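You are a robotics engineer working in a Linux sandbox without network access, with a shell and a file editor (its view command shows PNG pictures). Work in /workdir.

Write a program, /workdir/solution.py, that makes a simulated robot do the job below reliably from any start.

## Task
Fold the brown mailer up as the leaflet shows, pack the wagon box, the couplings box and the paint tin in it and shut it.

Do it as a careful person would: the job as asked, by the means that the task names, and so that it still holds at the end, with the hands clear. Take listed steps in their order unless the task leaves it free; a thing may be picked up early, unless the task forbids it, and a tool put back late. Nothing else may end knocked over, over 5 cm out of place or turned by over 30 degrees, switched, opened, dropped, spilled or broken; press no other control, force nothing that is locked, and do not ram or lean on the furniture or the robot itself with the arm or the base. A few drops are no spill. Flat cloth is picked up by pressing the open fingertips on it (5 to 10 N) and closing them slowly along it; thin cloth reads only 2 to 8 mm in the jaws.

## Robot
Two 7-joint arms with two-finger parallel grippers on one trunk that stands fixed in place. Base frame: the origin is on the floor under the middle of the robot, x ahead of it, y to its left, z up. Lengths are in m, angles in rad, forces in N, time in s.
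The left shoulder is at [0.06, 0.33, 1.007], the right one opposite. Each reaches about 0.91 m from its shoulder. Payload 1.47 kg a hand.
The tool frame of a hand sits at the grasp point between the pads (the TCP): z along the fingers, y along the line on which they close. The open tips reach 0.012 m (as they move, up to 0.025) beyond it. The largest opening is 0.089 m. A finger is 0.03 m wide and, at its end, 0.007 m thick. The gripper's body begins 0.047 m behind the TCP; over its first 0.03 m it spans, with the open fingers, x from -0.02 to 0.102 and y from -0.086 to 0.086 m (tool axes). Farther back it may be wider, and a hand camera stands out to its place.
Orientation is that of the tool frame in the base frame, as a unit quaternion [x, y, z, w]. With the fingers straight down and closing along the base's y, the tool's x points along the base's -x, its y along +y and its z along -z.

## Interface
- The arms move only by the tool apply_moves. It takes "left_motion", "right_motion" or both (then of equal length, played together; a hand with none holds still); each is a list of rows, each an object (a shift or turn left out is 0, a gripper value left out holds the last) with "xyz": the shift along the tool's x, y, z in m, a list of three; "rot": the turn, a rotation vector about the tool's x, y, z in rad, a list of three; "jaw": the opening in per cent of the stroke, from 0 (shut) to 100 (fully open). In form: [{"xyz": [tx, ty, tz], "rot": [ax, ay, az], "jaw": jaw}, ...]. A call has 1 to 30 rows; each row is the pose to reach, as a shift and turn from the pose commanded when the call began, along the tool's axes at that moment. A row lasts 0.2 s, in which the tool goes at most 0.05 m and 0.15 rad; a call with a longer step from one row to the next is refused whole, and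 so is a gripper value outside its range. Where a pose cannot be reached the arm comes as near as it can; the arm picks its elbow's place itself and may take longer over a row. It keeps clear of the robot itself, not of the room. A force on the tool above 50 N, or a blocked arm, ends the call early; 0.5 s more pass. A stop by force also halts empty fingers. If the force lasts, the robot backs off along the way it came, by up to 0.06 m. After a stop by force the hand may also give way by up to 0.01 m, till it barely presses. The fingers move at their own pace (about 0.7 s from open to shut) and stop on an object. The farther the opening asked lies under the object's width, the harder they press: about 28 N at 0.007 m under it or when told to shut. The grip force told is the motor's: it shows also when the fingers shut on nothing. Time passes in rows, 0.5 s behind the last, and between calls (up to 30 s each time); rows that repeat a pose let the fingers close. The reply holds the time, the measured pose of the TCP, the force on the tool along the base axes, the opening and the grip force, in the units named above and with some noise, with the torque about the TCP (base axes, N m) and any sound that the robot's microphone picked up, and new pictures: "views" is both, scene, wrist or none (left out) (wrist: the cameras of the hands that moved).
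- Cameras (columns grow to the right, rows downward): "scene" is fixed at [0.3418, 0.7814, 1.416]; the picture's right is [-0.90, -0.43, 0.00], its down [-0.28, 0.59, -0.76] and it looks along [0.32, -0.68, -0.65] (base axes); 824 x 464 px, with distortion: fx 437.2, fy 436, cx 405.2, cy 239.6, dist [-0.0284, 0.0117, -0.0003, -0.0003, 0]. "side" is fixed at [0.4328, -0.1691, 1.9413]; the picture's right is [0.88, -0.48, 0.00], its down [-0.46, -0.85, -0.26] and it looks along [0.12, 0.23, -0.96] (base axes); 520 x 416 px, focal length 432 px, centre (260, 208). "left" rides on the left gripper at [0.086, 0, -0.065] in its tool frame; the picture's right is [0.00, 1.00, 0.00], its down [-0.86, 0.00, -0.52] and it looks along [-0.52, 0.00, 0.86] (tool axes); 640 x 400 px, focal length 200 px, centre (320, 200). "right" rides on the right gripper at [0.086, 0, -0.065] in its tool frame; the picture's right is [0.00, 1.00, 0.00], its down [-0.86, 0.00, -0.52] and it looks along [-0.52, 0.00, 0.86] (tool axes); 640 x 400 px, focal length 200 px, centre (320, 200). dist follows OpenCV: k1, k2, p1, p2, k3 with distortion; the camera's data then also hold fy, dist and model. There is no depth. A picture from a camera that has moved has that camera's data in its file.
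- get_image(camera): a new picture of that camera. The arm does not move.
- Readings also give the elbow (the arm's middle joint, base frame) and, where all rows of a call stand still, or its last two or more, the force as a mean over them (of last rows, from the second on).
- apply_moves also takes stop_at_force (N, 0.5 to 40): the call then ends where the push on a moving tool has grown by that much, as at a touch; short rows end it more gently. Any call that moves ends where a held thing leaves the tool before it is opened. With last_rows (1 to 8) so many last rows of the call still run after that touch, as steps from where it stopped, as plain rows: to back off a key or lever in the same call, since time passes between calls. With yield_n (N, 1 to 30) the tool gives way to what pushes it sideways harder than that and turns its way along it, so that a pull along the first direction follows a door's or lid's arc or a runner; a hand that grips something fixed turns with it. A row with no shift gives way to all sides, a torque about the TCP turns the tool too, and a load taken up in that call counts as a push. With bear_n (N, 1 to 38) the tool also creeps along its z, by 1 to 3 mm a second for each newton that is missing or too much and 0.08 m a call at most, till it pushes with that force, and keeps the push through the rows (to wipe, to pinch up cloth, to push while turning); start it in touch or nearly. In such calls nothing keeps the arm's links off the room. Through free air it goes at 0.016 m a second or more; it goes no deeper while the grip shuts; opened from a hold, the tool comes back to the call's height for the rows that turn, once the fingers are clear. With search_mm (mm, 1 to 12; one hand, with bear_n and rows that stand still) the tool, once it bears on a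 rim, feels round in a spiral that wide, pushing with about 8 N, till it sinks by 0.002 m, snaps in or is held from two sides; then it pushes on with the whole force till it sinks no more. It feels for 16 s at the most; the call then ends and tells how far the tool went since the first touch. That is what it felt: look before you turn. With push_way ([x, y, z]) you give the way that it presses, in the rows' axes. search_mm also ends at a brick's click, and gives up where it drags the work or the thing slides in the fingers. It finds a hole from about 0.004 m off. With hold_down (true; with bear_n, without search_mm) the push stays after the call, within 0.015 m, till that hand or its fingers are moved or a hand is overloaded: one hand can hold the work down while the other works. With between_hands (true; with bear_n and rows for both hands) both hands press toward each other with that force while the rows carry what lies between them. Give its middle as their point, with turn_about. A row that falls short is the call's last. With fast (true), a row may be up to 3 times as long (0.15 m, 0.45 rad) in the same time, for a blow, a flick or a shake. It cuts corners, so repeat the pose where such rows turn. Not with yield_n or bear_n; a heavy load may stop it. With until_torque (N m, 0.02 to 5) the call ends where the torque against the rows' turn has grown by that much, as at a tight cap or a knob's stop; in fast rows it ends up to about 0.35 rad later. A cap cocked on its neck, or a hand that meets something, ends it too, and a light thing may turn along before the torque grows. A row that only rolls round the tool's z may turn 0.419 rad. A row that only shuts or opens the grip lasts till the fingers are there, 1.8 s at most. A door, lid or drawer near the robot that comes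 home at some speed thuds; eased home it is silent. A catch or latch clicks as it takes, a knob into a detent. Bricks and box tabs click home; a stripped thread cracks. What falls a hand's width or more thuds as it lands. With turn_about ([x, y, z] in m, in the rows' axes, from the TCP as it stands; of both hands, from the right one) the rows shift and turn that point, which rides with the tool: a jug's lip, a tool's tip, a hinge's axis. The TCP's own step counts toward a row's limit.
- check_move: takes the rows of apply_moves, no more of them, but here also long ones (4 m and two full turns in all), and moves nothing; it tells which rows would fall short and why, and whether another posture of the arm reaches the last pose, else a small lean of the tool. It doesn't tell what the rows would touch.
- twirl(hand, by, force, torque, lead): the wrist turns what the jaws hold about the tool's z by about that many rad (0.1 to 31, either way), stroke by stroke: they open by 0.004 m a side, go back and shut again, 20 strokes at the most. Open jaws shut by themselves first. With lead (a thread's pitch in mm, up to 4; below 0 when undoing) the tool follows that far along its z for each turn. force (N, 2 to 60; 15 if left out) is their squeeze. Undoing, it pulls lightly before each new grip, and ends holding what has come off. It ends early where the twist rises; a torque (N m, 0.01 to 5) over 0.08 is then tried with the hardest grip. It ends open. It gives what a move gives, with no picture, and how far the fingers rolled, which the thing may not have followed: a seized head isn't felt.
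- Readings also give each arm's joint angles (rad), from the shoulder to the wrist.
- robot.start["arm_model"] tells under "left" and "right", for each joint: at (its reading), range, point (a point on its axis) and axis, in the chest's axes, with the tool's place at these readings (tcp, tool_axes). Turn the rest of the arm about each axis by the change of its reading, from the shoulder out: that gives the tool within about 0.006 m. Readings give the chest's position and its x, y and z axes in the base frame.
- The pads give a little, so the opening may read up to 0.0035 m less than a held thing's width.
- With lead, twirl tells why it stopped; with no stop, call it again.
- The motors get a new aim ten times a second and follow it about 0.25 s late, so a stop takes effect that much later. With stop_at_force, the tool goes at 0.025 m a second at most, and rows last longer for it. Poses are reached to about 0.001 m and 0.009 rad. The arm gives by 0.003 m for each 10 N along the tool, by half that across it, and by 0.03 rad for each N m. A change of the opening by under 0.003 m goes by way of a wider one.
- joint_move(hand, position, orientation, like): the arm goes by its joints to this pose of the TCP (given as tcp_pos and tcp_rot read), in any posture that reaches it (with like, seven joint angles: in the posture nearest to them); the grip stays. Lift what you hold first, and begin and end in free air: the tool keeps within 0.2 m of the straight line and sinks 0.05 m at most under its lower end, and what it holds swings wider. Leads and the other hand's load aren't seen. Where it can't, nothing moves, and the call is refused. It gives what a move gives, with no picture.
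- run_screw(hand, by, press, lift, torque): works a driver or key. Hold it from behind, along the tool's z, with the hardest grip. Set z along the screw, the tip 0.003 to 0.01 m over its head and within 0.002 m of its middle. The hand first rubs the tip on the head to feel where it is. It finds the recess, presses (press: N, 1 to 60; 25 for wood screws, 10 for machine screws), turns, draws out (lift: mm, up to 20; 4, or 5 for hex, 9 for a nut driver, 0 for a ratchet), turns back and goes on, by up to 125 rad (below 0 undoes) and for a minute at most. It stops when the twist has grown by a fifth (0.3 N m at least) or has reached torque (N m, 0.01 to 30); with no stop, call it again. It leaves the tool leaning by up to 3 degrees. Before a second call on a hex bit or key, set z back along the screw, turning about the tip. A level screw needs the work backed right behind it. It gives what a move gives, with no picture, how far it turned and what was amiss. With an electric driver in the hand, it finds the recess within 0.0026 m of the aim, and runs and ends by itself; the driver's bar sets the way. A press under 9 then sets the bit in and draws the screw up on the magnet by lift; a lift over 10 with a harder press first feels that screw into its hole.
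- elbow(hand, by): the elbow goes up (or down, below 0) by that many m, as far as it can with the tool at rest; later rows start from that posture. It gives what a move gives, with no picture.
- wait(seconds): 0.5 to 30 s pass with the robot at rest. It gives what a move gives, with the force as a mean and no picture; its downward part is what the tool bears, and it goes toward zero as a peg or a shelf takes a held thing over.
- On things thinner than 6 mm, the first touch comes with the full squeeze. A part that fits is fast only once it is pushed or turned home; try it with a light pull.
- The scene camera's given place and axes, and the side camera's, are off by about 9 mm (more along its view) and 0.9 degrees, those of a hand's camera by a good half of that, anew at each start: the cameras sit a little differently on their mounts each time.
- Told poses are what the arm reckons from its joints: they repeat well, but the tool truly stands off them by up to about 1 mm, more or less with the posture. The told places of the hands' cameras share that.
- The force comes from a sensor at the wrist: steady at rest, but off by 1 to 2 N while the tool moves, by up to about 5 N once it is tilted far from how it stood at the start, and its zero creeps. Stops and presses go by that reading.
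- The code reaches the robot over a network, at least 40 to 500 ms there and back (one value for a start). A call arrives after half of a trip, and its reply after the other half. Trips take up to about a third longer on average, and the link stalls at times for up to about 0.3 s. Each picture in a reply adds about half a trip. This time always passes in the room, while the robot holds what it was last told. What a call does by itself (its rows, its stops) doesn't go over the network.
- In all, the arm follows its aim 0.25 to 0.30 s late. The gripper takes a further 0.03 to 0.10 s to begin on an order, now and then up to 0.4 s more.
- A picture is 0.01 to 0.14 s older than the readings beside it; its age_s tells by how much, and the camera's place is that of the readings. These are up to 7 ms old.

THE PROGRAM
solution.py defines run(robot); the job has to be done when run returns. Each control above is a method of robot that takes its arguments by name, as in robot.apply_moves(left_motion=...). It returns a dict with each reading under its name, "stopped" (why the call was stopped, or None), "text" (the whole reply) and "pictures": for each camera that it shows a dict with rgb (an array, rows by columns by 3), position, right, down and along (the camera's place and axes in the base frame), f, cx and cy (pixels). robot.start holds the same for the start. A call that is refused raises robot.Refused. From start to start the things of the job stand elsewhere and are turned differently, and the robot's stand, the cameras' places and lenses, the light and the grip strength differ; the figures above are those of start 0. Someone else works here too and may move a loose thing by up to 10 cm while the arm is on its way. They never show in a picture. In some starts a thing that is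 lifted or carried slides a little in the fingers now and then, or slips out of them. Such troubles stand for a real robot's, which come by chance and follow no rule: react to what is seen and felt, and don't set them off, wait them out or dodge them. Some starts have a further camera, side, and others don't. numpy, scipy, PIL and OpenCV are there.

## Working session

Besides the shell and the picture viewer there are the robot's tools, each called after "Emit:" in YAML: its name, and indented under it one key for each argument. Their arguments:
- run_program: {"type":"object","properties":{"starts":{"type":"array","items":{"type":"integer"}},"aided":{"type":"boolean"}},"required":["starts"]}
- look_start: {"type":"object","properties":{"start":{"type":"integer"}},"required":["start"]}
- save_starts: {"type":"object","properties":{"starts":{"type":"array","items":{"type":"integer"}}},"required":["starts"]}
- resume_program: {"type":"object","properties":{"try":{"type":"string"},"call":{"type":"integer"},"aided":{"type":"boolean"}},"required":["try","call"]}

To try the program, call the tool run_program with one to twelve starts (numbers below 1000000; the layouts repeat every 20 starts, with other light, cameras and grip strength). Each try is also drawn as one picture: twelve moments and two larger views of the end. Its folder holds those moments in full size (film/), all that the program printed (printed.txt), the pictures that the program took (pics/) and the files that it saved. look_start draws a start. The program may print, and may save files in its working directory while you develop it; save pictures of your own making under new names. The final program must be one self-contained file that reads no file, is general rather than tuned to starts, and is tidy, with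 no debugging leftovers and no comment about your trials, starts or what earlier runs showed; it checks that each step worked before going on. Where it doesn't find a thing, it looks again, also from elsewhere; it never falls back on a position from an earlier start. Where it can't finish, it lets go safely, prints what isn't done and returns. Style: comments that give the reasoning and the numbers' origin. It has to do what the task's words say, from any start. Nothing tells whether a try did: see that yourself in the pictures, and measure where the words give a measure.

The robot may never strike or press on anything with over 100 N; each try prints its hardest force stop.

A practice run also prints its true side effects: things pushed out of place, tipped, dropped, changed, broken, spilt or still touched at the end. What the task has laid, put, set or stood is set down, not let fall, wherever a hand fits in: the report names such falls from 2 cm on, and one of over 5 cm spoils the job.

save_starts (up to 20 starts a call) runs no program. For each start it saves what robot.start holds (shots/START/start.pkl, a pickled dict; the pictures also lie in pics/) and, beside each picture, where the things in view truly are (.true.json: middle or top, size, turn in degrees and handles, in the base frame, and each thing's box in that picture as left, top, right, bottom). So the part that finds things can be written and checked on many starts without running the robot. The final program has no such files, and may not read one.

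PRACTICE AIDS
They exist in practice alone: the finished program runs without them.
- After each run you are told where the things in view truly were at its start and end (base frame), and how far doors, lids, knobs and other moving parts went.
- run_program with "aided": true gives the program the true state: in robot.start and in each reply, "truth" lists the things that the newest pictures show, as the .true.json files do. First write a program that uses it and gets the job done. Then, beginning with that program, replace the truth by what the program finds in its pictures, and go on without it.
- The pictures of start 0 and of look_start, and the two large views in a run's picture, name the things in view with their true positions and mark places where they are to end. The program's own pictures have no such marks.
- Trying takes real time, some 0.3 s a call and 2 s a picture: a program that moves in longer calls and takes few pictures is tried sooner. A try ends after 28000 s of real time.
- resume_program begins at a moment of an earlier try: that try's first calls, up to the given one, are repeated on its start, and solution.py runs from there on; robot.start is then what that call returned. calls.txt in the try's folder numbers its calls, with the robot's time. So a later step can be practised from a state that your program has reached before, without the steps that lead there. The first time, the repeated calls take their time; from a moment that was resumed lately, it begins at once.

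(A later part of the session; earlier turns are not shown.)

View /workdir/pics/t.png

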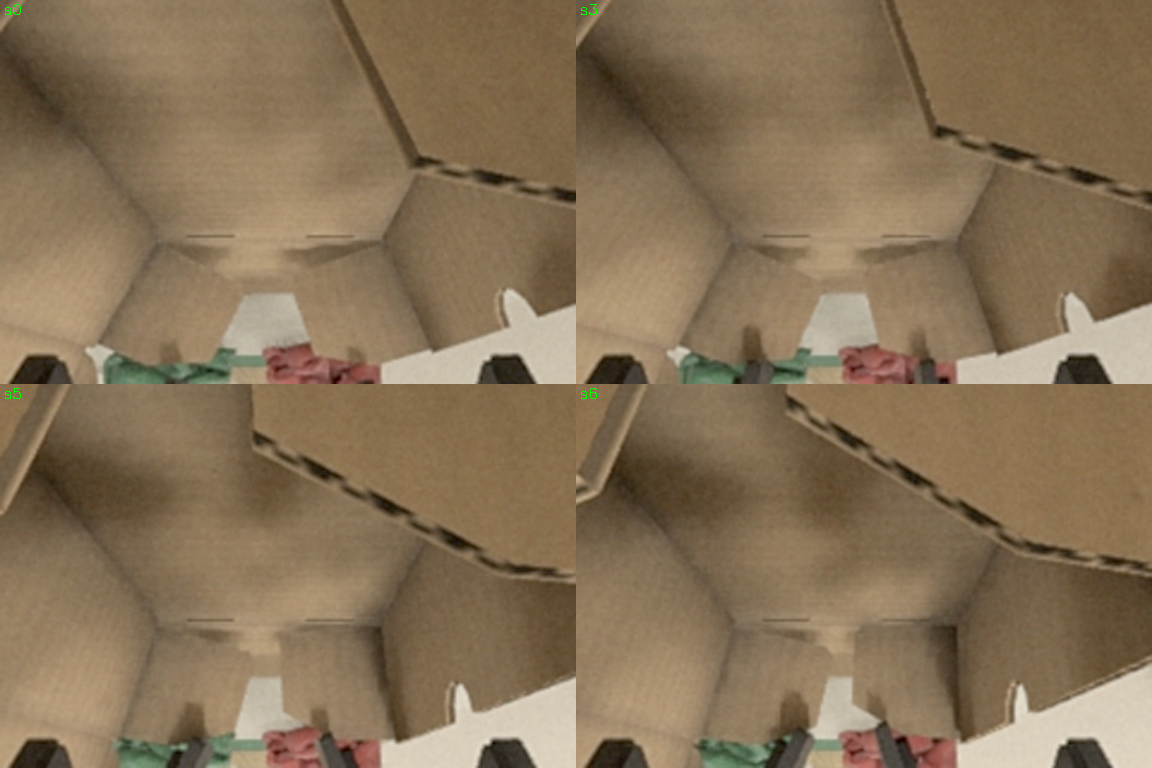

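```bash
cd /workdir && ls && cat src/a_geom.py src/b_rig.py
```

```text
__pycache__
chk.py
exp.py
geom_avg.py
kin.py
layout.py
lg
lib0.py
mk
ortho.py
pics
reach.py
runs
shots
show_truth.py
solution.py
src
start0
tile.py
from collections import namedtuple

import cv2
import numpy as np
from scipy.spatial.transform import Rotation

HANDS = ("left", "right")
U, V, W = np.eye(3)
OPEN = 89.0  # largest opening of the jaws
CARD = 3.0  # thickness of the card

# A hand's pose: place of the TCP, tool axes as columns, opening of the jaws.
Pose = namedtuple("Pose", "p R w")


class Trouble(Exception):
    """A step did not go as planned."""


def unit(v):
    v = np.asarray(v, float)
    return v / np.linalg.norm(v)


def rot(axis, degrees):
    return Rotation.from_rotvec(unit(axis) * np.radians(degrees)).as_matrix()


def sin(degrees):
    return np.sin(np.radians(degrees))


def cos(degrees):
    return np.cos(np.radians(degrees))


def wrap(degrees, period=360):
    return (degrees + period / 2) % period - period / 2


def heading(v):
    return np.degrees(np.arctan2(v[1], v[0]))


def tool(camera, lean=0.0, toward=U):
    """Tool axes: fingers down and the camera on the side `camera`, then the
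    wrist leant by `lean` degrees toward the level direction `toward`."""
    x = unit(camera)
    return rot(np.cross(W, toward), lean) @ np.stack([x, np.cross(-W, x), -W], 1)


def tip_length(w):
    """How far the tips reach beyond the TCP: the fingers swing on links 55 mm
    long, which gives the data sheet's 12 mm when open and 24.5 mm when shut."""
    return np.sqrt(55 ** 2 - (w / 2 - 9) ** 2) - 29.9


def tip_at(point, R, w=0.0, toward=None):
    """The pose with the middle between the tips at `point`, or, given a
    direction, with the tip of the pad that lies on that side."""
    side = 0 if toward is None else np.sign(R[:, 1] @ toward)
    return Pose(np.asarray(point, float) - R @ [0, side * w / 2, tip_length(w)], R, w)


def shifted(pose, by):
    return Pose(pose.p + by, pose.R, pose.w)


def between(a, b, t):
    turn = Rotation.from_matrix(b.R @ a.R.T).as_rotvec()
    return Pose(a.p + (b.p - a.p) * t, Rotation.from_rotvec(turn * t).as_matrix() @ a.R, a.w + (b.w - a.w) * t)


def angle_between(a, b):
    return np.degrees(Rotation.from_matrix(b.R @ a.R.T).magnitude())


# How far the arm gives, in mm for each N, away from its shoulder, across that and upward.
# The joints' give adds to the wrist's, and couples the first and the last.
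COMPLIANCE = np.array([[0.6, 0, 0.24], [0, 0.7, 0], [0.24, 0, 0.49]])

SHOULDER = {"left": np.array([60, 330, 1007]), "right": np.array([60, -330, 1007])}
SIDE = {"left": -1, "right": 1}
OTHER = {"left": "right", "right": "left"}


class Rig:
    """Moves the two hands. Poses are in mm in the work frame, which is set on the mailer."""

    def __init__(self, robot):
        self.robot = robot
        self.reading = robot.start
        self.origin, self.axes = np.zeros(3), np.eye(3)
        self.told = {hand: self.sensed_in_base(hand) for hand in HANDS}
        self.pressing = set()
        self.problem = None

    def to_base(self, pose):
        return Pose(self.origin + self.axes @ pose.p, self.axes @ pose.R, pose.w)

    def from_base(self, pose):
        return Pose(self.axes.T @ (pose.p - self.origin), self.axes.T @ pose.R, pose.w)

    def sensed_in_base(self, hand):
        return Pose(np.array(self.reading[hand + "_tcp_pos"]) * 1000,
                    Rotation.from_quat(self.reading[hand + "_tcp_rot"]).as_matrix(),
                    float(np.clip(self.reading[hand + "_gripper_width"] * 1000, 0, OPEN)))

    def sensed(self, hand):
        return self.from_base(self.sensed_in_base(hand))

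    def aim(self, hand):
        return self.from_base(self.told[hand])

    def shoulder(self, hand):
        return self.axes.T @ (SHOULDER[hand] - self.origin)

    def force(self, hand):
        return self.axes.T @ np.array(self.reading[hand + "_force"])

    def settle(self, hand):
        """Count further moves from where the hand is; right only while it bears on nothing."""
        self.told[hand] = self.sensed_in_base(hand)._replace(w=self.told[hand].w)

    def move(self, left=None, right=None, step=45.0, **options):
        """Take the hands through their poses in step with each other, `step` mm and at most
        8 degrees a row (the limits are 50 mm and 8.6 degrees). False if the robot stopped."""
        ways = {hand: [way] if isinstance(way, Pose) else list(way)
                for hand, way in zip(HANDS, (left, right)) if way is not None}
        for hand in self.pressing:  # without rows an arm would ease off
            ways.setdefault(hand, [self.aim(hand)])
        last = {hand: self.aim(hand) for hand in ways}
        rows = []
        for i in range(max(len(way) for way in ways.values())):
            goal = {hand: way[min(i, len(way) - 1)] for hand, way in ways.items()}
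            count = max(max(np.linalg.norm(goal[h].p - last[h].p) / step, angle_between(last[h], goal[h]) / 8)
                        for h in ways)
            count = max(1, int(np.ceil(count - 1e-6)))
            rows += [{h: between(last[h], goal[h], k / count) for h in ways} for k in range(1, count + 1)]
            last = goal
        for first in range(0, len(rows), 30):
            part = rows[first:first + 30]
            motions = {}
            for hand in ways:
                p, R, _ = self.aim(hand)
                motions[hand + "_motion"] = [
                    {"xyz": list(R.T @ (row[hand].p - p) / 1000),
                     "rot": list(Rotation.from_matrix(R.T @ row[hand].R).as_rotvec()),
                     "jaw": float(np.clip(row[hand].w / OPEN * 100, 0, 100))} for row in part]
            self.reading = self.robot.apply_moves(**motions, **options)
            heard(self.reading)
            for hand in ways:
                self.told[hand] = self.to_base(part[-1][hand])
            if self.reading["stopped"]:
                for hand in ways:
                    self.settle(hand)
                self.problem = self.reading["stopped"]
                return False
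            for hand in ways:
                # No push asked for here bends the arm this far.
                if np.linalg.norm(self.sensed(hand).p - self.aim(hand).p) > (26 if hand in self.pressing else 15):
                    self.settle(hand)
                    self.problem = "the %s hand fell short" % hand
                    log('SHORT', hand, self.sensed(hand).p, 'for', part[-1][hand].p, self.reading[hand + "_joint angles"], [l for l in self.reading["text"].split('\n') if not l.startswith(('left_', 'right_', 'time', 'chest', 'truth'))])
                    return False
        return True

    def go(self, left=None, right=None, **options):
        """A move that must not be stopped."""
        if not self.move(left, right, **options):
            raise Trouble(self.problem)

    def ready(self, hand, pose):
        """Through free air to a pose with the fingers about down, in the arm's plain posture: elbow
        up, wrist straight. Left to itself an arm drifts into postures with a joint at its end."""
        p, R, _ = self.to_base(pose)
        sign = SIDE[hand]
        out = heading(p - SHOULDER[hand])
        like = np.array([sign * np.radians(out), 0, 0, 2, 0, 1.2, -sign * np.radians(wrap(heading(R[:, 0]) - out))])
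        off = np.abs(self.reading[hand + "_joint angles"] - like)
        if max(off[0], off[2], off[4], off[6] / 2) < 0.6 and self.reading[hand + "_joint angles"][5] > 0.2:
            self.go(**{hand: pose._replace(w=self.aim(hand).w)})
        else:
            self.reading = self.robot.joint_move(hand=hand, position=list(p / 1000), like=list(like),
                                                 orientation=list(Rotation.from_matrix(R).as_quat()))
            if self.reading["stopped"]:
                self.settle(hand)
                raise Trouble(self.reading["stopped"])
        self.settle(hand)

    def give(self, hand, point, force):
        """How far beyond `point` the hand must aim to push there with `force`."""
        ahead = unit((point - self.shoulder(hand)) * [1, 1, 0])
        basis = np.stack([ahead, np.cross(W, ahead), W], 1)
        return basis @ COMPLIANCE @ basis.T @ force

    def press(self, hand, touch, force):
        """Hold the card with the finger tips, which meet it at the pose `touch`."""
        self.go(**{hand: shifted(touch, 6 * W)})
        self.settle(hand)
        zero = self.force(hand)
        self.pressing.add(hand)
        # Straight down at first, or the tips would skid before they bite.
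        full = self.give(hand, touch.p, force)
        self.go(**{hand: [shifted(touch, full * [0.2, 0.2, 0.4]), shifted(touch, full)]}, step=7)
        missing = force + self.force(hand) - zero
        if np.linalg.norm(missing) > 3:
            self.go(**{hand: shifted(self.aim(hand), np.clip(self.give(hand, touch.p, missing), -5, 5))})

    def unpress(self, hand, then=()):
        self.pressing.discard(hand)
        self.go(**{hand: [shifted(self.sensed(hand), 12 * W), *then]})
```

```bash
cd /workdir && cat src/f_fold.py src/y_dev.py exp.py; cat lg; cat mk
```

```text
def parked(hand, R, w=0.0):
    return tip_at((SIDE[hand] * 260, -20, 220), R, w)


def ready(rig, **cameras):
    """Bring hands to their waiting places beside the mailer, each with its camera on the given side."""
    for hand, camera in cameras.items():
        rig.ready(hand, parked(hand, tool(camera)))


def leave(rig, hand, by):
    """Draw back along the fingers and go to the waiting place; the jaws stay as they are."""
    pose = rig.aim(hand)
    if hand in rig.pressing:
        rig.pressing.discard(hand)
        pose = shifted(rig.sensed(hand)._replace(w=pose.w), 8 * W)
    rig.go(**{hand: [pose, backed(pose, by), parked(hand, pose.R, pose.w)]})


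def backed(pose, by):
    return shifted(pose, -by * pose.R[:, 2])


def on_arc(hinge, out, angle, radius, behind=0.0):
    """A point of a flap that lay along `out` and is folded up by `angle`, or `behind` its mid plane."""
    return (np.asarray(hinge, float) + CARD / 2 * W + radius * (out * cos(angle) + W * sin(angle))
            + behind * (out * sin(angle) - W * cos(angle)))


def front_wall(rig):
    hinge = np.array([52, -56.5, 0])

    def pad(point, lean, w=42):
        return tip_at(point, tool(-U, lean, -V), w, -V)

    holder = tip_at((34, 18, CARD), tool(U, 30, -U))
    holder = shifted(holder, 15 * sin(30) * W)
    ready(rig, left=U, right=-U)
    rig.go([backed(holder, 150), backed(holder, 25)], [pad(hinge - 69 * V + 120 * W + 150 * U, 7), pad(hinge - 69 * V + 8 * W, 7)])
    rig.press("left", holder, -25 * W - 6 * V); say(rig, 'held')

    def pushing(angle, lean, along, across):
        edge = on_arc(hinge, -V, angle, 61, CARD / 2)
        force = along * (V * cos(angle) - W * sin(angle)) + across * (V * sin(angle) + W * cos(angle))
        return pad(edge + rig.give("right", edge, force), lean)

    rig.go(right=[pad(hinge - 68 * V, 7), pad(hinge - 64 * V - 0.5 * W, 7), pushing(0, 7, 4, -4), pushing(0, 7, 14, -6)], step=3)
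    say(rig, 'pushed')
    for part in (((3, 7, 14, 1), (7, 9, 14, 2.5), (12, 13, 14, 3.7)), ((18, 17, 14, 3.7), (25, 22, 14, 3.7))):
        rig.go(right=[pushing(*a) for a in part], step=7); say(rig, part[-1][0])
    rig.go(right=[pad(on_arc(hinge, -V, 20, 72), 30), pad(hinge - 72 * V + 3.5 * W, 40)]); say(rig, 'off')
    rig.go(right=[pad(hinge - 56 * V + 3.5 * W, 40)] + [pad(on_arc(hinge, -V, a, r, 1.5), 40) for a, r in ((15, 53), (30, 50), (45, 48))], step=8); say(rig, 'in')
    way = [pad(on_arc(hinge, -V, a, 48, 1.5), 38, w) for a, w in ((60, 42), (75, 42), (90, 35), (105, 28), (120, 20), (137, 14))]
    rig.go(right=way + way[-1:] * 10, step=12); say(rig, 'over')
    rig.go(right=[pad(on_arc(hinge, -V, a, 52, 1.5), 35, 14) for a in (120, 105, 90, 70)] + [pad((52, -110, 110), 30, 14)], step=20)
    leave(rig, "right", 30)
    leave(rig, "left", 150); say(rig, 'front')


def back_wall(rig, x, y, yaw):
    hinge = np.array([38, 56.5, 0])

    def pad(point, lean, w=OPEN):
        return tip_at(point, tool(U, lean, V), w, V)

    holder = tip_at((128, -12, CARD), tool(V, 48, U))
    ready(rig, left=U, right=V)
    rig.go([pad(hinge + 234 * V + 60 * W, 3.5), pad(hinge + 234 * V + 8 * W, 3.5)], [backed(holder, 80), backed(holder, 25)])
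    rig.press("right", holder, -22 * W + 2 * V); say(rig, 'held')
    rig.go(left=[pad(hinge + v * V + z * W, 3.5) for v, z in ((233, 0), (228, -0.5), (224, -2), (220, -3))], step=3)
    say(rig, 'pushed')
    rig.go(left=[pad(on_arc(hinge, V, a, r, 1.5), lean) for a, r, lean in ((1, 220, 4), (3, 220, 6), (8, 220, 9), (14, 219, 12), (21, 216, 15), (28, 212, 15))], step=15); say(rig, 28)
    rig.go(left=[pad(on_arc(hinge, V, a, r, 1.5), 15) for a, r in ((21, 217), (12, 222), (8, 234), (1, 234))]); say(rig, 'off')
    for part in (((1, 218, 15), (8, 215, 17), (15, 213, 20), (25, 210, 22)), ((40, 206, 25), (55, 205, 25), (72, 205, 25), (90, 205, 25))):
        rig.go(left=[pad(on_arc(hinge, V, a, r, 0.5), lean) for a, r, lean in part], step=15 if part[0][0] < 5 else 30); say(rig, part[-1][0])
    way = [pad(on_arc(hinge, V, a, 200, 1.5), lean) for a, lean in ((105, 20), (120, 15), (134, 10), (148, 5))]
    rig.go(left=way + way[-1:] * 10, step=30); say(rig, 'over')
    grip = tip_at(on_arc(hinge, V, 83, 197), tool(U), CARD)
    rig.go(left=[pad(on_arc(hinge, V, a, 200, 1.5), 5) for a in (125, 105, 88)] + [grip._replace(w=OPEN), grip._replace(w=45)] + [grip._replace(w=0)] * 3); say(rig, 'grip')
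    leave(rig, "right", 100); say(rig, 'back')
    shift = rig.axes.T @ (np.array([x, y, rig.origin[2]]) - rig.origin)
    turn = wrap(yaw - heading(rig.axes[:, 0]))
    way = [Pose(rot(W, turn * t) @ grip.p + shift * t, rot(W, turn * t) @ grip.R, 0) for t in (0.25, 0.5, 0.75, 1)]
    rig.go(left=way, step=25)
    rig.origin, rig.axes = rig.origin + rig.axes @ shift, rot(W, yaw)
    rig.go(left=[grip._replace(w=60)] * 3); say(rig, 'moved')
    rig.go(left=[backed(grip._replace(w=60), 45), tip_at((-200, 50, 260), grip.R, 60)])


def hold_base(rig, hand, u=45, lean=20):
    """Hold the base down from the hand's own side."""
    out = SIDE[hand] * U
    holder = tip_at(u * out + (CARD + 15 * sin(lean)) * W, tool(out, lean, out))
    rig.go(**{hand: [backed(holder, 150), backed(holder, 25)]})
    rig.press(hand, holder, -20 * W)


def ear(rig, hand, end):
    """`end` is -1 for the front ear and 1 for the back one."""
    side = SIDE[hand]
    toward = unit([side, -0.27 if end < 0 else 0, 0])
    R = tool(side * np.cross(W, toward), 50, toward)
    straight = tool(V, 50, side * U)

    def tip(u, v, z=25, R=R):
        return tip_at((side * u, end * v, z), R)

    rig.go(**{hand: [tip(190, 95, 85, straight), tip(124, 92, 28, straight)]})
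    rig.go(**{hand: [tip(122, 80, R=straight), tip(125, 58, R=straight), tip(115, 40), tip(95, 20), tip(75, 17)] + [tip(60, 29)] * 8}, step=14)
    say(rig, 'ear')
    rig.go(**{hand: [tip(75, 19), tip(100, 19, 30), tip(125, 25, 45), tip(190, 40, 95)]}, step=25); say(rig, 'off')


def hold_ears(rig, hand):
    """Pull the front and back walls upright by pressing on the chamfers of the ears on the hand's side."""
    out = SIDE[hand] * U

    def tips(w, z, force=0):
        point = 96 * out + (z - 6) * W
        return tip_at(point + rig.give(hand, point, -force * W), tool(out), w)

    rig.unpress(hand, [tip_at(50 * out + 85 * W, tool(out, 15, out)), tips(78, 91), tips(78, 76)]); say(rig, 'above')
    rig.pressing.add(hand)
    rig.go(**{hand: [tips(78, 66, f) for f in (0, 8, 16)]}); say(rig, 'on ears')
    rig.go(**{hand: [tips(w, z, 20) for w, z in ((74, 65.5), (70, 65), (66, 64.5), (62, 64), (58, 63), (54, 62), (50, 61))]}); say(rig, 'half')
    rig.go(**{hand: [tips(w, z, 20) for w, z in ((46, 60), (42, 59), (38, 58), (34, 57), (30, 56), (26, 55), (22, 54))]}); say(rig, 'ears')


def side_wall(rig, hand, first):
    out = SIDE[hand] * U
    hinge = 93.2 * out

    def axes(lean, tilt=0):
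        return rot(np.cross(W, out), lean) @ tool(V, tilt, -V)

    def pad(u, z, lean, w=OPEN, tilt=0):
        return tip_at(u * out + z * W - tilt / 5 * V, axes(lean, tilt), w, out)

    rig.go(**{hand: [pad(231, 40, 3.5), pad(231, 8, 3.5)]})
    rig.go(**{hand: [pad(230, 0, 3.5), pad(224, -0.5, 3.5), pad(219, -2, 3.5), pad(213, -3, 3.5)]}, step=3); say(rig, 'pushed')
    rig.go(**{hand: [pad(*p) for p in ((213, 0, 4), (213, 6, 8), (212, 14, 15), (210, 22, 22), (207, 30, 30), (203, 38, 35), (198, 46, 38), (191, 55, 40))]}, step=10)
    rig.go(**{hand: [pad(*p) for p in ((178, 72, 40), (162, 87, 40), (140, 100, 40), (118, 107, 40))]}, step=15); say(rig, 'curl')
    rig.go(**{hand: [pad(160, 95, 40), pad(200, 70, 40), pad(235, 55, 40), pad(235, 55, 40, 0), pad(235, 40, 40, 0)]}); say(rig, 'off')
    if first:
        hold_ears(rig, OTHER[hand])

    def upper(angle, radius, lean, w):
        return tip_at(on_arc(hinge, out, angle, radius), axes(lean), w, -out)

    rig.go(**{hand: [upper(*p) for p in ((15, 125, 42, 0), (30, 120, 45, 0), (45, 115, 48, 0), (60, 110, 50, 0))]}, step=18); say(rig, 'raise')
    rig.go(**{hand: [upper(*p) for p in ((75, 108, 50, 20), (90, 106, 50, 40), (102, 102, 50, 55))] + [pad(96, 42, 50, 60, 10)]}, step=14); say(rig, 'up')
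    rig.go(**{hand: [pad(*p) for p in ((95.5, 37, 35, 58, 20), (95.5, 34, 22, 54, 20), (95.5, 28, 10, 48, 20), (95.5, 22, 3, 42, 18), (95.5, 16, 0, 36, 15),
                                       (95.5, 13, 0, 28, 15), (95.5, 12, 0, 20, 15), (95.5, 12, 0, 14, 15))]}, step=5); say(rig, 'low')
    shut = pad(95, 13, 0, 10, 15)._replace(w=0)
    rig.go(**{hand: [shut] * 4}); say(rig, 'pinch'); log(rig.sensed(hand).w)
    rig.go(**{hand: [shut._replace(w=30)] * 3}); say(rig, 'open')
    top = tip_at(88 * out - 5 * V + 68 * W, axes(0, 15))
    rig.go(**{hand: [backed(shut._replace(w=30), 70)] * 2 + [backed(top, 14)] * 2})
    rig.go(**{hand: [top, shifted(top, rig.give(hand, top.p, -22 * W))]}, step=3); say(rig, 'seat')
    rig.go(**{hand: backed(top, 30)})
    leave(rig, hand, 30); say(rig, 'away')


def lid_back(rig):
    R = tool(-U, 25, -V)
    ready(rig, left=-U)
    hinge = np.array([-45, 56.5, 61])
    way = [tip_at(on_arc(hinge, V, a, 92, -6), R) for a in (112, 90, 70, 50, 32, 25, 25, 25)]
    rig.go(left=[tip_at((-200, 15, 160), R), way[0]])
    rig.go(left=way, step=25); say(rig, 'lid back')
    rig.go(left=[way[2], way[1], tip_at((-200, 15, 200), R)]); say(rig, 'off')


np.set_printoptions(precision=1, suppress=True, linewidth=200)
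_log = open('log.txt', 'w')
def log(*a):
    _log.write(' '.join(str(x) for x in a) + '\n'); _log.flush()
TRUTH = {}
def note(o):
    for t in o.get('truth', []) or []: TRUTH[t['name'].replace('brown mailer ', '')] = t
def truth_frame(g):
    note(g.reading)
    t = TRUTH['brown mailer']; g.origin = np.array([t['centre'][0] * 1000, t['centre'][1] * 1000, 740.]); g.axes = rot(W, t['yaw'])
def truth_angles(g):
    note(g.reading)
    return {''.join(w[0] for w in n.split()): t['now'] for n, t in TRUTH.items() if 'now' in t}
def say(g, tag, hands=HANDS):
    o = g.reading; note(o)
    tr = sorted(o.get('truth', []) or [], key=lambda t: t['name'])
    a = ' '.join(f"{''.join(w[0] for w in t['name'].split()[2:])}={t['now']:.0f}" for t in tr if 'now' in t and abs(t['now']) > 2.5)
    m = ' '.join(f"M{np.round(g.axes.T @ (np.array(t['centre']) * 1000 - g.origin))} {wrap(t['yaw'] - heading(g.axes[:, 0])):.0f} {t['tilt']}" for t in tr if t['name'] == 'brown mailer')
    snd = [l for l in o.get('text', '').split('\n') if 'click' in l or 'thud' in l]
    log(f"{tag} t={o['time']:.0f}", *[f"{h[0].upper()} e{np.round(g.sensed(h).p - g.aim(h).p).astype(int)} F{np.round(g.force(h)).astype(int)} w{g.sensed(h).w:.0f}" for h in hands if np.linalg.norm(g.force(h)) > 1.5 or np.linalg.norm(g.sensed(h).p - g.aim(h).p) > 2.5], '|', a, m, '|', o.get('stopped') or '', *snd)
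def guarded(f):
    def run(robot):
        try: f(robot)
        except Trouble as e:
            import traceback; log('TROUBLE', e, [l.name + ':' + str(l.lineno) for l in traceback.extract_tb(e.__traceback__)][2:])
    return run
def joints(g, tag=''):
    log(tag, *[f"{h[0].upper()} q{np.array(g.reading[h + '_joint angles'])} el{np.round(np.array(g.reading[h + '_elbow']) * 1000)}" for h in HANDS])
def heard(o):
    l = [l for l in o.get('text', '').split('\n') if l and not l.startswith(('left_', 'right_', 'time', 'chest', 'truth', 'left joints', 'right joints', 'stopped'))]
    if l: log('HEARD', l, [k for k in o if not k.startswith(('left_', 'right_', 'chest'))])
def snap(g, cam, name):
    o = g.robot.get_image(camera=cam); c = o['pictures'][cam]
    cv2.imwrite(name + '.png', c['rgb'][:, :, ::-1]); return o
@guarded
def run(g):
    g=rig=Rig(g); truth_frame(g)
    ready(g,left=-U,right=U)
    g.go(right=[tip_at((100,-10,160),tool(U,35,U),OPEN),tip_at((20,-10,80),tool(U,40,U),OPEN)])
    hand='left'; out=-U
    def tips(w, z):
        return tip_at(96 * out + z * W, tool(out), w)
    g.go(left=[tips(78,120),tips(78,72)]); g.settle('left'); snap(g,'right','s0')
    for i,(w,z) in enumerate(((78,66),(78,62),(78,58),(78,54),(78,48),(60,46),(44,42))):
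        g.go(left=[tips(w,z)]*2); o=snap(g,'right','s%d'%(i+1)); g.reading['truth']=o['truth']; say(g,(w,z)); log(g.sensed('left').p[2]-tip_length(g.sensed('left').w), g.force('left'), g.reading['left_wrist_torque'])
    snap(g,'left','sl')
#!/bin/bash
# lg [run] [start]
cd /workdir; n=$(ls runs | tail -1 | cut -d_ -f1); for d in runs/${1:-$n}_*${2}; do echo $d; grep -v -E '^(left_|right_|time:|r$|l$|$)' $d/log.txt | sed -E 's/; the commanded pose.*//; s/: the force on the tool changed.*//; s/\[ +/[/g; s/  +/ /g; s/ \]/]/g; s/\. / /g; s/\.\]/]/g; s/-0\b([^.])/0\1/g; s/ \| $//'; done; date +%T
#!/bin/bash
cd /workdir; cat src/[a-x]_*.py src/y_dev.py exp.py > solution.py; python3 -m py_compile solution.py && echo built; date +%T
```

```bash
cd /workdir; ./lg 036; ./lg 037; ./lg 038; ls runs
```

```text
runs/036_start7
 L q[-0.2 -0.1 -0.3 2.2 0.3 1.3 0.9] el[78 350 1303] R q[2.3 -1.2 -1.2 2.2 1.9 -0.7 -1.3] el[274 -499 1125]
[[-3.05433, 3.05433], [-2.02458, 2.05949], [-3.05433, 3.05433], [-0.05236, 3.15905], [-3.05433, 3.05433], [-1.65806, 3.10669], [-3.05433, 3.05433]]
 L q[0.1 0.1 0 2.6 0.7 0.5 1] el[151 326 1290] R q[3.1 -1.1 -1.6 1.5 2.1 -1.5 -1.7] el[320 -299 1148]
right hand would fall short: row 1 (row 1: joint 1 at its end (1 is at the shoulder); short by 0.02 m and 0.0 rad; another posture of the arm reaches the last pose)
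4.699999999999989 L q[0.1 0.1 0 2.6 0.7 0.6 1] el[140 327 1294] R q[0.8 0.1 -0.1 2 0 1.1 0.7] el[117 -281 1295]
pushed t=171 L e[-1 5 9] F[-3 0 18] w0 R e[5 2 3] F[9 -2 9] w89 | bw=64 fw=70 lbe=80 lfe=85 rbe=79 rfe=81 M[0 0 1] 0 0
curl t=177 L e[-1 5 9] F[-3 -1 19] w0 | bw=64 fw=70 lbe=80 lfe=85 rbe=79 riw=8 row=68 rwt=10 M[0 0 1] 0 0
off t=179 L e[-1 5 9] F[-3 -1 18] w0 | bw=64 fw=70 lbe=80 lfe=85 l=10 row=31 rwt=3 M[0 0 1] 0 0
above t=181 | bw=64 fw=70 lbe=80 lfe=85 l=10 rwt=3 M[0 -1 1] 0 0
on ears t=184 L e[0 2 3] F[0 0 6] w79 | bw=75 fw=77 lbe=80 lfe=84 l=7 rwt=3 M[0 -1 1] 0 0
half t=187 L e[0 3 5] F[0 0 8] w50 | bw=82 fw=88 lbe=80 lfe=85 l=3 rwt=3 M[0 -1 1] 0 0
ears t=214 L e[1 2 5] F[-1 -1 9] w21 | bw=89 fw=90 lbe=81 lfe=85 rwt=3 M[0 -1 1] 0 0
raise t=217 L e[1 2 5] F[-1 -1 10] w21 | lbe=81 lfe=85 rbe=86 rfe=87 riw=4 row=58 rwt=6 M[0 -1 2] 0 0
up t=220 L e[1 2 5] F[0 -1 8] w21 R e[1 0 0] F[1 2 2] w60 | lbe=81 lfe=86 rbe=90 rfe=90 riw=12 row=90 rwt=47 M[0 -1 1] 0 0
(95.5, 37, 35, 58, 20) t=222 L e[1 2 4] F[0 -1 8] w21 R e[0 0 -1] F[0 0 2] w58 | lbe=81 lfe=86 rbe=90 rfe=90 riw=10 row=90 rwt=80 M[0 -1 1] 0 0
(95.5, 34, 22, 54, 26) t=223 L e[0 2 4] F[0 0 8] w21 R e[1 0 0] F[0 0 2] w54 | lbe=81 lfe=86 rbe=90 rfe=90 riw=11 row=90 rwt=99 M[0 -1 1] 0 0
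(95.5, 30, 10, 46, 26) t=225 L e[0 2 4] F[0 -1 8] w21 R e[0 0 -1] F[-2 0 1] w46 | fw=90 lbe=81 lfe=85 rbe=90 rfe=90 riw=33 row=90 rwt=99 M[1 0 1] 0 0
(95.5, 28, 5, 36, 26) t=226 L e[1 2 4] F[0 0 7] w21 R e[0 1 1] F[-1 1 2] w36 | fw=90 lbe=80 lfe=84 rbe=90 rfe=90 riw=47 row=90 rwt=99 M[1 1 1] 0 0
(95.5, 26, 0, 24, 26) t=228 L e[1 2 4] F[1 -1 8] w21 R e[0 0 1] F[-4 1 3] w25 | fw=90 lbe=80 lfe=83 rbe=90 rfe=90 riw=61 row=90 rwt=98 M[2 0 1] 0 0
(95.5, 24, 0, 12, 26) t=229 L e[1 2 4] F[0 -1 7] w21 R e[-4 0 4] F[-4 0 7] w20 | fw=90 lbe=79 lfe=83 rbe=89 rfe=90 riw=82 row=89 rwt=85 M[3 1 1] 1 0
pinch t=231 L e[1 2 4] F[0 -1 7] w21 R e[-3 0 4] F[-2 -1 8] w18 | fw=90 lbe=79 lfe=83 rbe=89 rfe=90 riw=90 row=89 rwt=79 M[3 1 1] 1 0
open t=234 L e[0 2 4] F[0 -1 7] w21 R e[-2 0 5] F[0 0 0] w30 | fw=90 lbe=79 lfe=83 rbe=90 rfe=90 riw=106 row=90 rwt=70 M[2 1 2] 0 0
away t=236 L e[0 2 4] F[-1 -1 8] w21 | bw=89 fw=91 lbe=79 lfe=83 M[2 1 2] 0 0
END t=238 | lbe=79 lfe=82 rbe=80 rfe=81 riw=59 row=51 rwt=54 M[0 0 1] 0 0
14:23:33
runs/037_start7
low t=209 L e[0 0 -1] F[0 0 8] w22 R e[-1 0 0] F[-1 -1 2] w36 | fw=91 lbe=83 lfe=86 rbe=90 rfe=90 riw=56 row=90 rwt=99 M[-2 3 1] 2 0
14 t=210 L e[0 0 -1] F[-1 1 6] w22 R e[-2 1 3] F[-3 0 4] w17 | fw=91 lbe=79 lfe=83 rbe=90 rfe=90 riw=97 row=89 rwt=74 M[1 4 1] 2 0
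pinch t=212 L e[0 -1 -2] F[0 0 6] w21 R e[-1 1 3] F[0 -1 7] w10 | fw=91 lbe=79 lfe=83 rbe=90 rfe=90 riw=110 row=90 rwt=70 M[1 5 1] 1 0
9.6 27.9
pinch t=214 L e[0 -1 -2] F[-1 1 6] w20 R e[-1 1 3] F[0 -1 6] w10 | fw=91 lbe=79 lfe=83 rbe=90 rfe=90 riw=110 row=90 rwt=71 M[1 5 1] 1 0
9.6 27.3
pinch t=216 L e[-1 -1 -3] F[0 1 4] w21 R e[-1 1 3] F[0 -2 7] w10 | fw=91 lbe=78 lfe=82 rbe=90 rfe=90 riw=109 row=90 rwt=71 M[1 6 1] 1 0
9.6 27.7
ease t=219 L e[-1 0 -2] F[0 2 4] w20 R e[-1 0 3] F[0 0 0] w16 | fw=91 lbe=76 lfe=82 rbe=90 rfe=90 riw=106 row=90 rwt=73 M[2 5 1] 1 0
pinch t=221 L e[0 0 -2] F[-1 1 4] w24 R e[-1 0 3] F[1 -1 0] w9 | fw=90 lbe=73 lfe=82 rbe=90 rfe=90 riw=106 row=90 rwt=74 M[1 4 2] 1 0
9.2
open t=223 L e[0 -1 -2] F[0 2 4] w20 R e[-1 1 3] F[0 0 0] w30 | fw=91 lbe=71 lfe=81 rbe=90 rfe=90 riw=105 row=90 rwt=74 M[3 1 2] 0 0
["left joints allow a turn about the tool's z of: [4.538, -1.396]", "right joints allow a turn about the tool's z of: [5.061, -1.396]"]
away t=225 L e[0 -1 -3] F[0 1 4] w25 | bw=83 fw=91 lbe=61 lfe=77 M[7 -10 2] -5 0
END t=228 L e[0 0 -5] F[0 0 0] w0 | lbe=63 lfe=75 rbe=90 riw=104 row=90 rwt=75 M[0 0 1] 0 0
14:23:33
runs/038_start7
 L q[-0.2 -0.3 -0.2 2.3 -0.1 1.1 1.2] el[25 332 1303] R q[0.8 0 -0.1 2 0 1.1 0.7] el[93 -305 1302]
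pushed t=165 L e[0 5 11] F[0 -3 23] w0 R e[5 1 3] F[9 -2 8] w89 | bw=65 fw=70 lbe=80 lfe=85 rbe=79 rfe=81 M[0 0 1] 0 0
curl t=171 L e[-1 5 11] F[0 -2 24] w0 | bw=65 fw=70 lbe=80 lfe=85 rbe=79 riw=8 row=66 rwt=15 M[-1 0 1] 0 0
off t=173 L e[-1 5 11] F[-1 -3 24] w0 | bw=65 fw=70 lbe=80 lfe=85 l=10 row=30 rwt=7 M[-1 0 1] 0 0
above t=176 | bw=64 fw=70 lbe=80 lfe=85 l=10 rwt=7 M[0 -1 1] 0 0
on ears t=178 L e[1 2 4] F[0 0 7] w79 | bw=76 fw=81 lbe=80 lfe=85 l=7 rwt=7 M[0 -1 1] 0 0
half t=191 L e[0 1 4] F[0 -1 9] w50 | bw=81 fw=91 lbe=80 lfe=85 l=7 rwt=7 M[0 -1 1] 0 0
ears t=195 L e[0 2 4] F[-1 1 6] w23 | bw=66 fw=92 lbe=79 lfe=86 row=4 rwt=6 M[0 1 1] 0 0
raise t=198 L e[0 2 4] F[0 1 6] w23 | fw=92 lbe=79 lfe=86 rbe=79 rfe=79 rwt=6 M[0 1 2] 0 0
up t=200 L e[0 2 3] F[0 1 5] w23 | fw=92 lbe=79 lfe=87 rbe=79 rfe=81 row=6 rwt=6 M[-1 1 1] 0 0
low t=204 L e[0 2 3] F[0 1 4] w23 | fw=92 lbe=79 lfe=88 rbe=79 rfe=87 row=11 rwt=6 M[-2 1 1] 1 0
pinch t=206 L e[0 1 3] F[0 1 4] w23 | fw=92 lbe=78 lfe=86 rbe=79 rfe=88 row=12 rwt=6 M[1 1 2] 2 0
3.0
open t=208 L e[0 1 3] F[0 1 4] w23 | fw=92 lbe=78 lfe=85 rbe=79 rfe=86 row=12 rwt=6 M[1 1 1] 2 0
seat t=213 L e[0 1 3] F[0 1 4] w23 R e[-1 1 3] F[-1 1 3] w0 | fw=92 lbe=78 lfe=85 rbe=79 rfe=87 row=12 rwt=6 M[1 0 1] 2 0
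away t=216 L e[0 1 3] F[-1 1 5] w23 | bw=64 fw=92 lbe=77 lfe=84 l=8 rbe=79 rfe=87 M[1 -1 1] 2 0
END t=219 | lbe=77 lfe=84 rbe=79 rfe=81 row=12 rwt=6 M[0 0 1] 0 0
 L q[-0.4 -0.3 0 2.3 0 1.1 -0.4] el[19 314 1301] R q[0.5 0 0.2 2 0 1.1 2.2] el[95 -301 1301]
pushed t=240 L e[-5 1 3] F[-12 -1 5] w89 R e[-3 5 14] F[3 0 18] w0 | bw=63 fw=75 lbe=77 lfe=84 rbe=79 rfe=81 row=12 rwt=6 M[2 0 1] 0 0
curl t=246 L e[0 -1 1] F[-2 0 0] w89 R e[-2 5 14] F[3 -1 18] w0 | bw=63 fw=75 lbe=77 lfe=84 liw=16 lwt=44 rbe=79 rfe=81 row=13 rwt=6 M[3 0 1] 0 0
off t=249 R e[-2 5 14] F[3 -1 19] w0 | bw=63 fw=75 lfe=84 liw=5 low=19 lwt=19 l=8 rbe=79 rfe=81 row=13 rwt=6 M[3 0 1] 0 0
raise t=251 R e[-2 5 14] F[2 0 18] w0 | bw=63 fw=75 lbe=77 lfe=84 liw=10 low=43 lwt=32 rbe=79 rfe=81 row=13 rwt=6 M[3 0 1] 0 0
up t=254 L e[1 0 1] F[0 -1 2] w60 R e[-2 5 14] F[2 0 18] w0 | bw=63 fw=74 lbe=96 lfe=95 liw=15 low=91 lwt=43 rbe=79 rfe=81 row=13 M[3 0 1] 0 0
low t=259 L e[7 5 6] F[13 3 11] w61 R e[-6 2 14] F[-4 -1 16] w0 | bw=64 fw=71 lbe=89 lfe=89 liw=112 low=90 lwt=21 rbe=79 rfe=81 row=14 rwt=6 M[-11 -4 1] 0 0
pinch t=261 L e[7 4 6] F[13 4 10] w61 R e[-7 2 14] F[-4 -1 16] w0 | bw=64 fw=71 lbe=89 lfe=89 liw=110 low=89 lwt=24 rbe=79 rfe=81 row=14 rwt=6 M[-12 -5 1] 0 0
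61.1
open t=263 L e[7 4 6] F[2 0 -1] w61 R e[-7 2 14] F[-4 -1 16] w0 | bw=64 fw=71 lbe=89 lfe=89 liw=110 low=89 lwt=24 rbe=79 rfe=81 row=14 rwt=6 M[-12 -5 1] 0 0
TROUBLE stopped in row 3 (left hand): the held thing left the tool
14:23:33
002_start0
003_start12
004_start4
005_start4
006_start4
007_start4
008_start4
009_start18
010_start4
011_start3
012_start4
013_start4
014_start4
015_start4
016_start4
017_start4
018_start4
019_start4
020_start4
021_start4
022_start4
023_start4
024_start4
025_start4
026_start4
027_start4
028_start1
028_start11
028_start2
028_start6
029_start11
029_start7
030_start11
030_start7
031_start7
032_start7
033_start7
034_start12
034_start14
034_start2
034_start7
035_start12
035_start7
036_start7
037_start7
038_start7
039_start7
```

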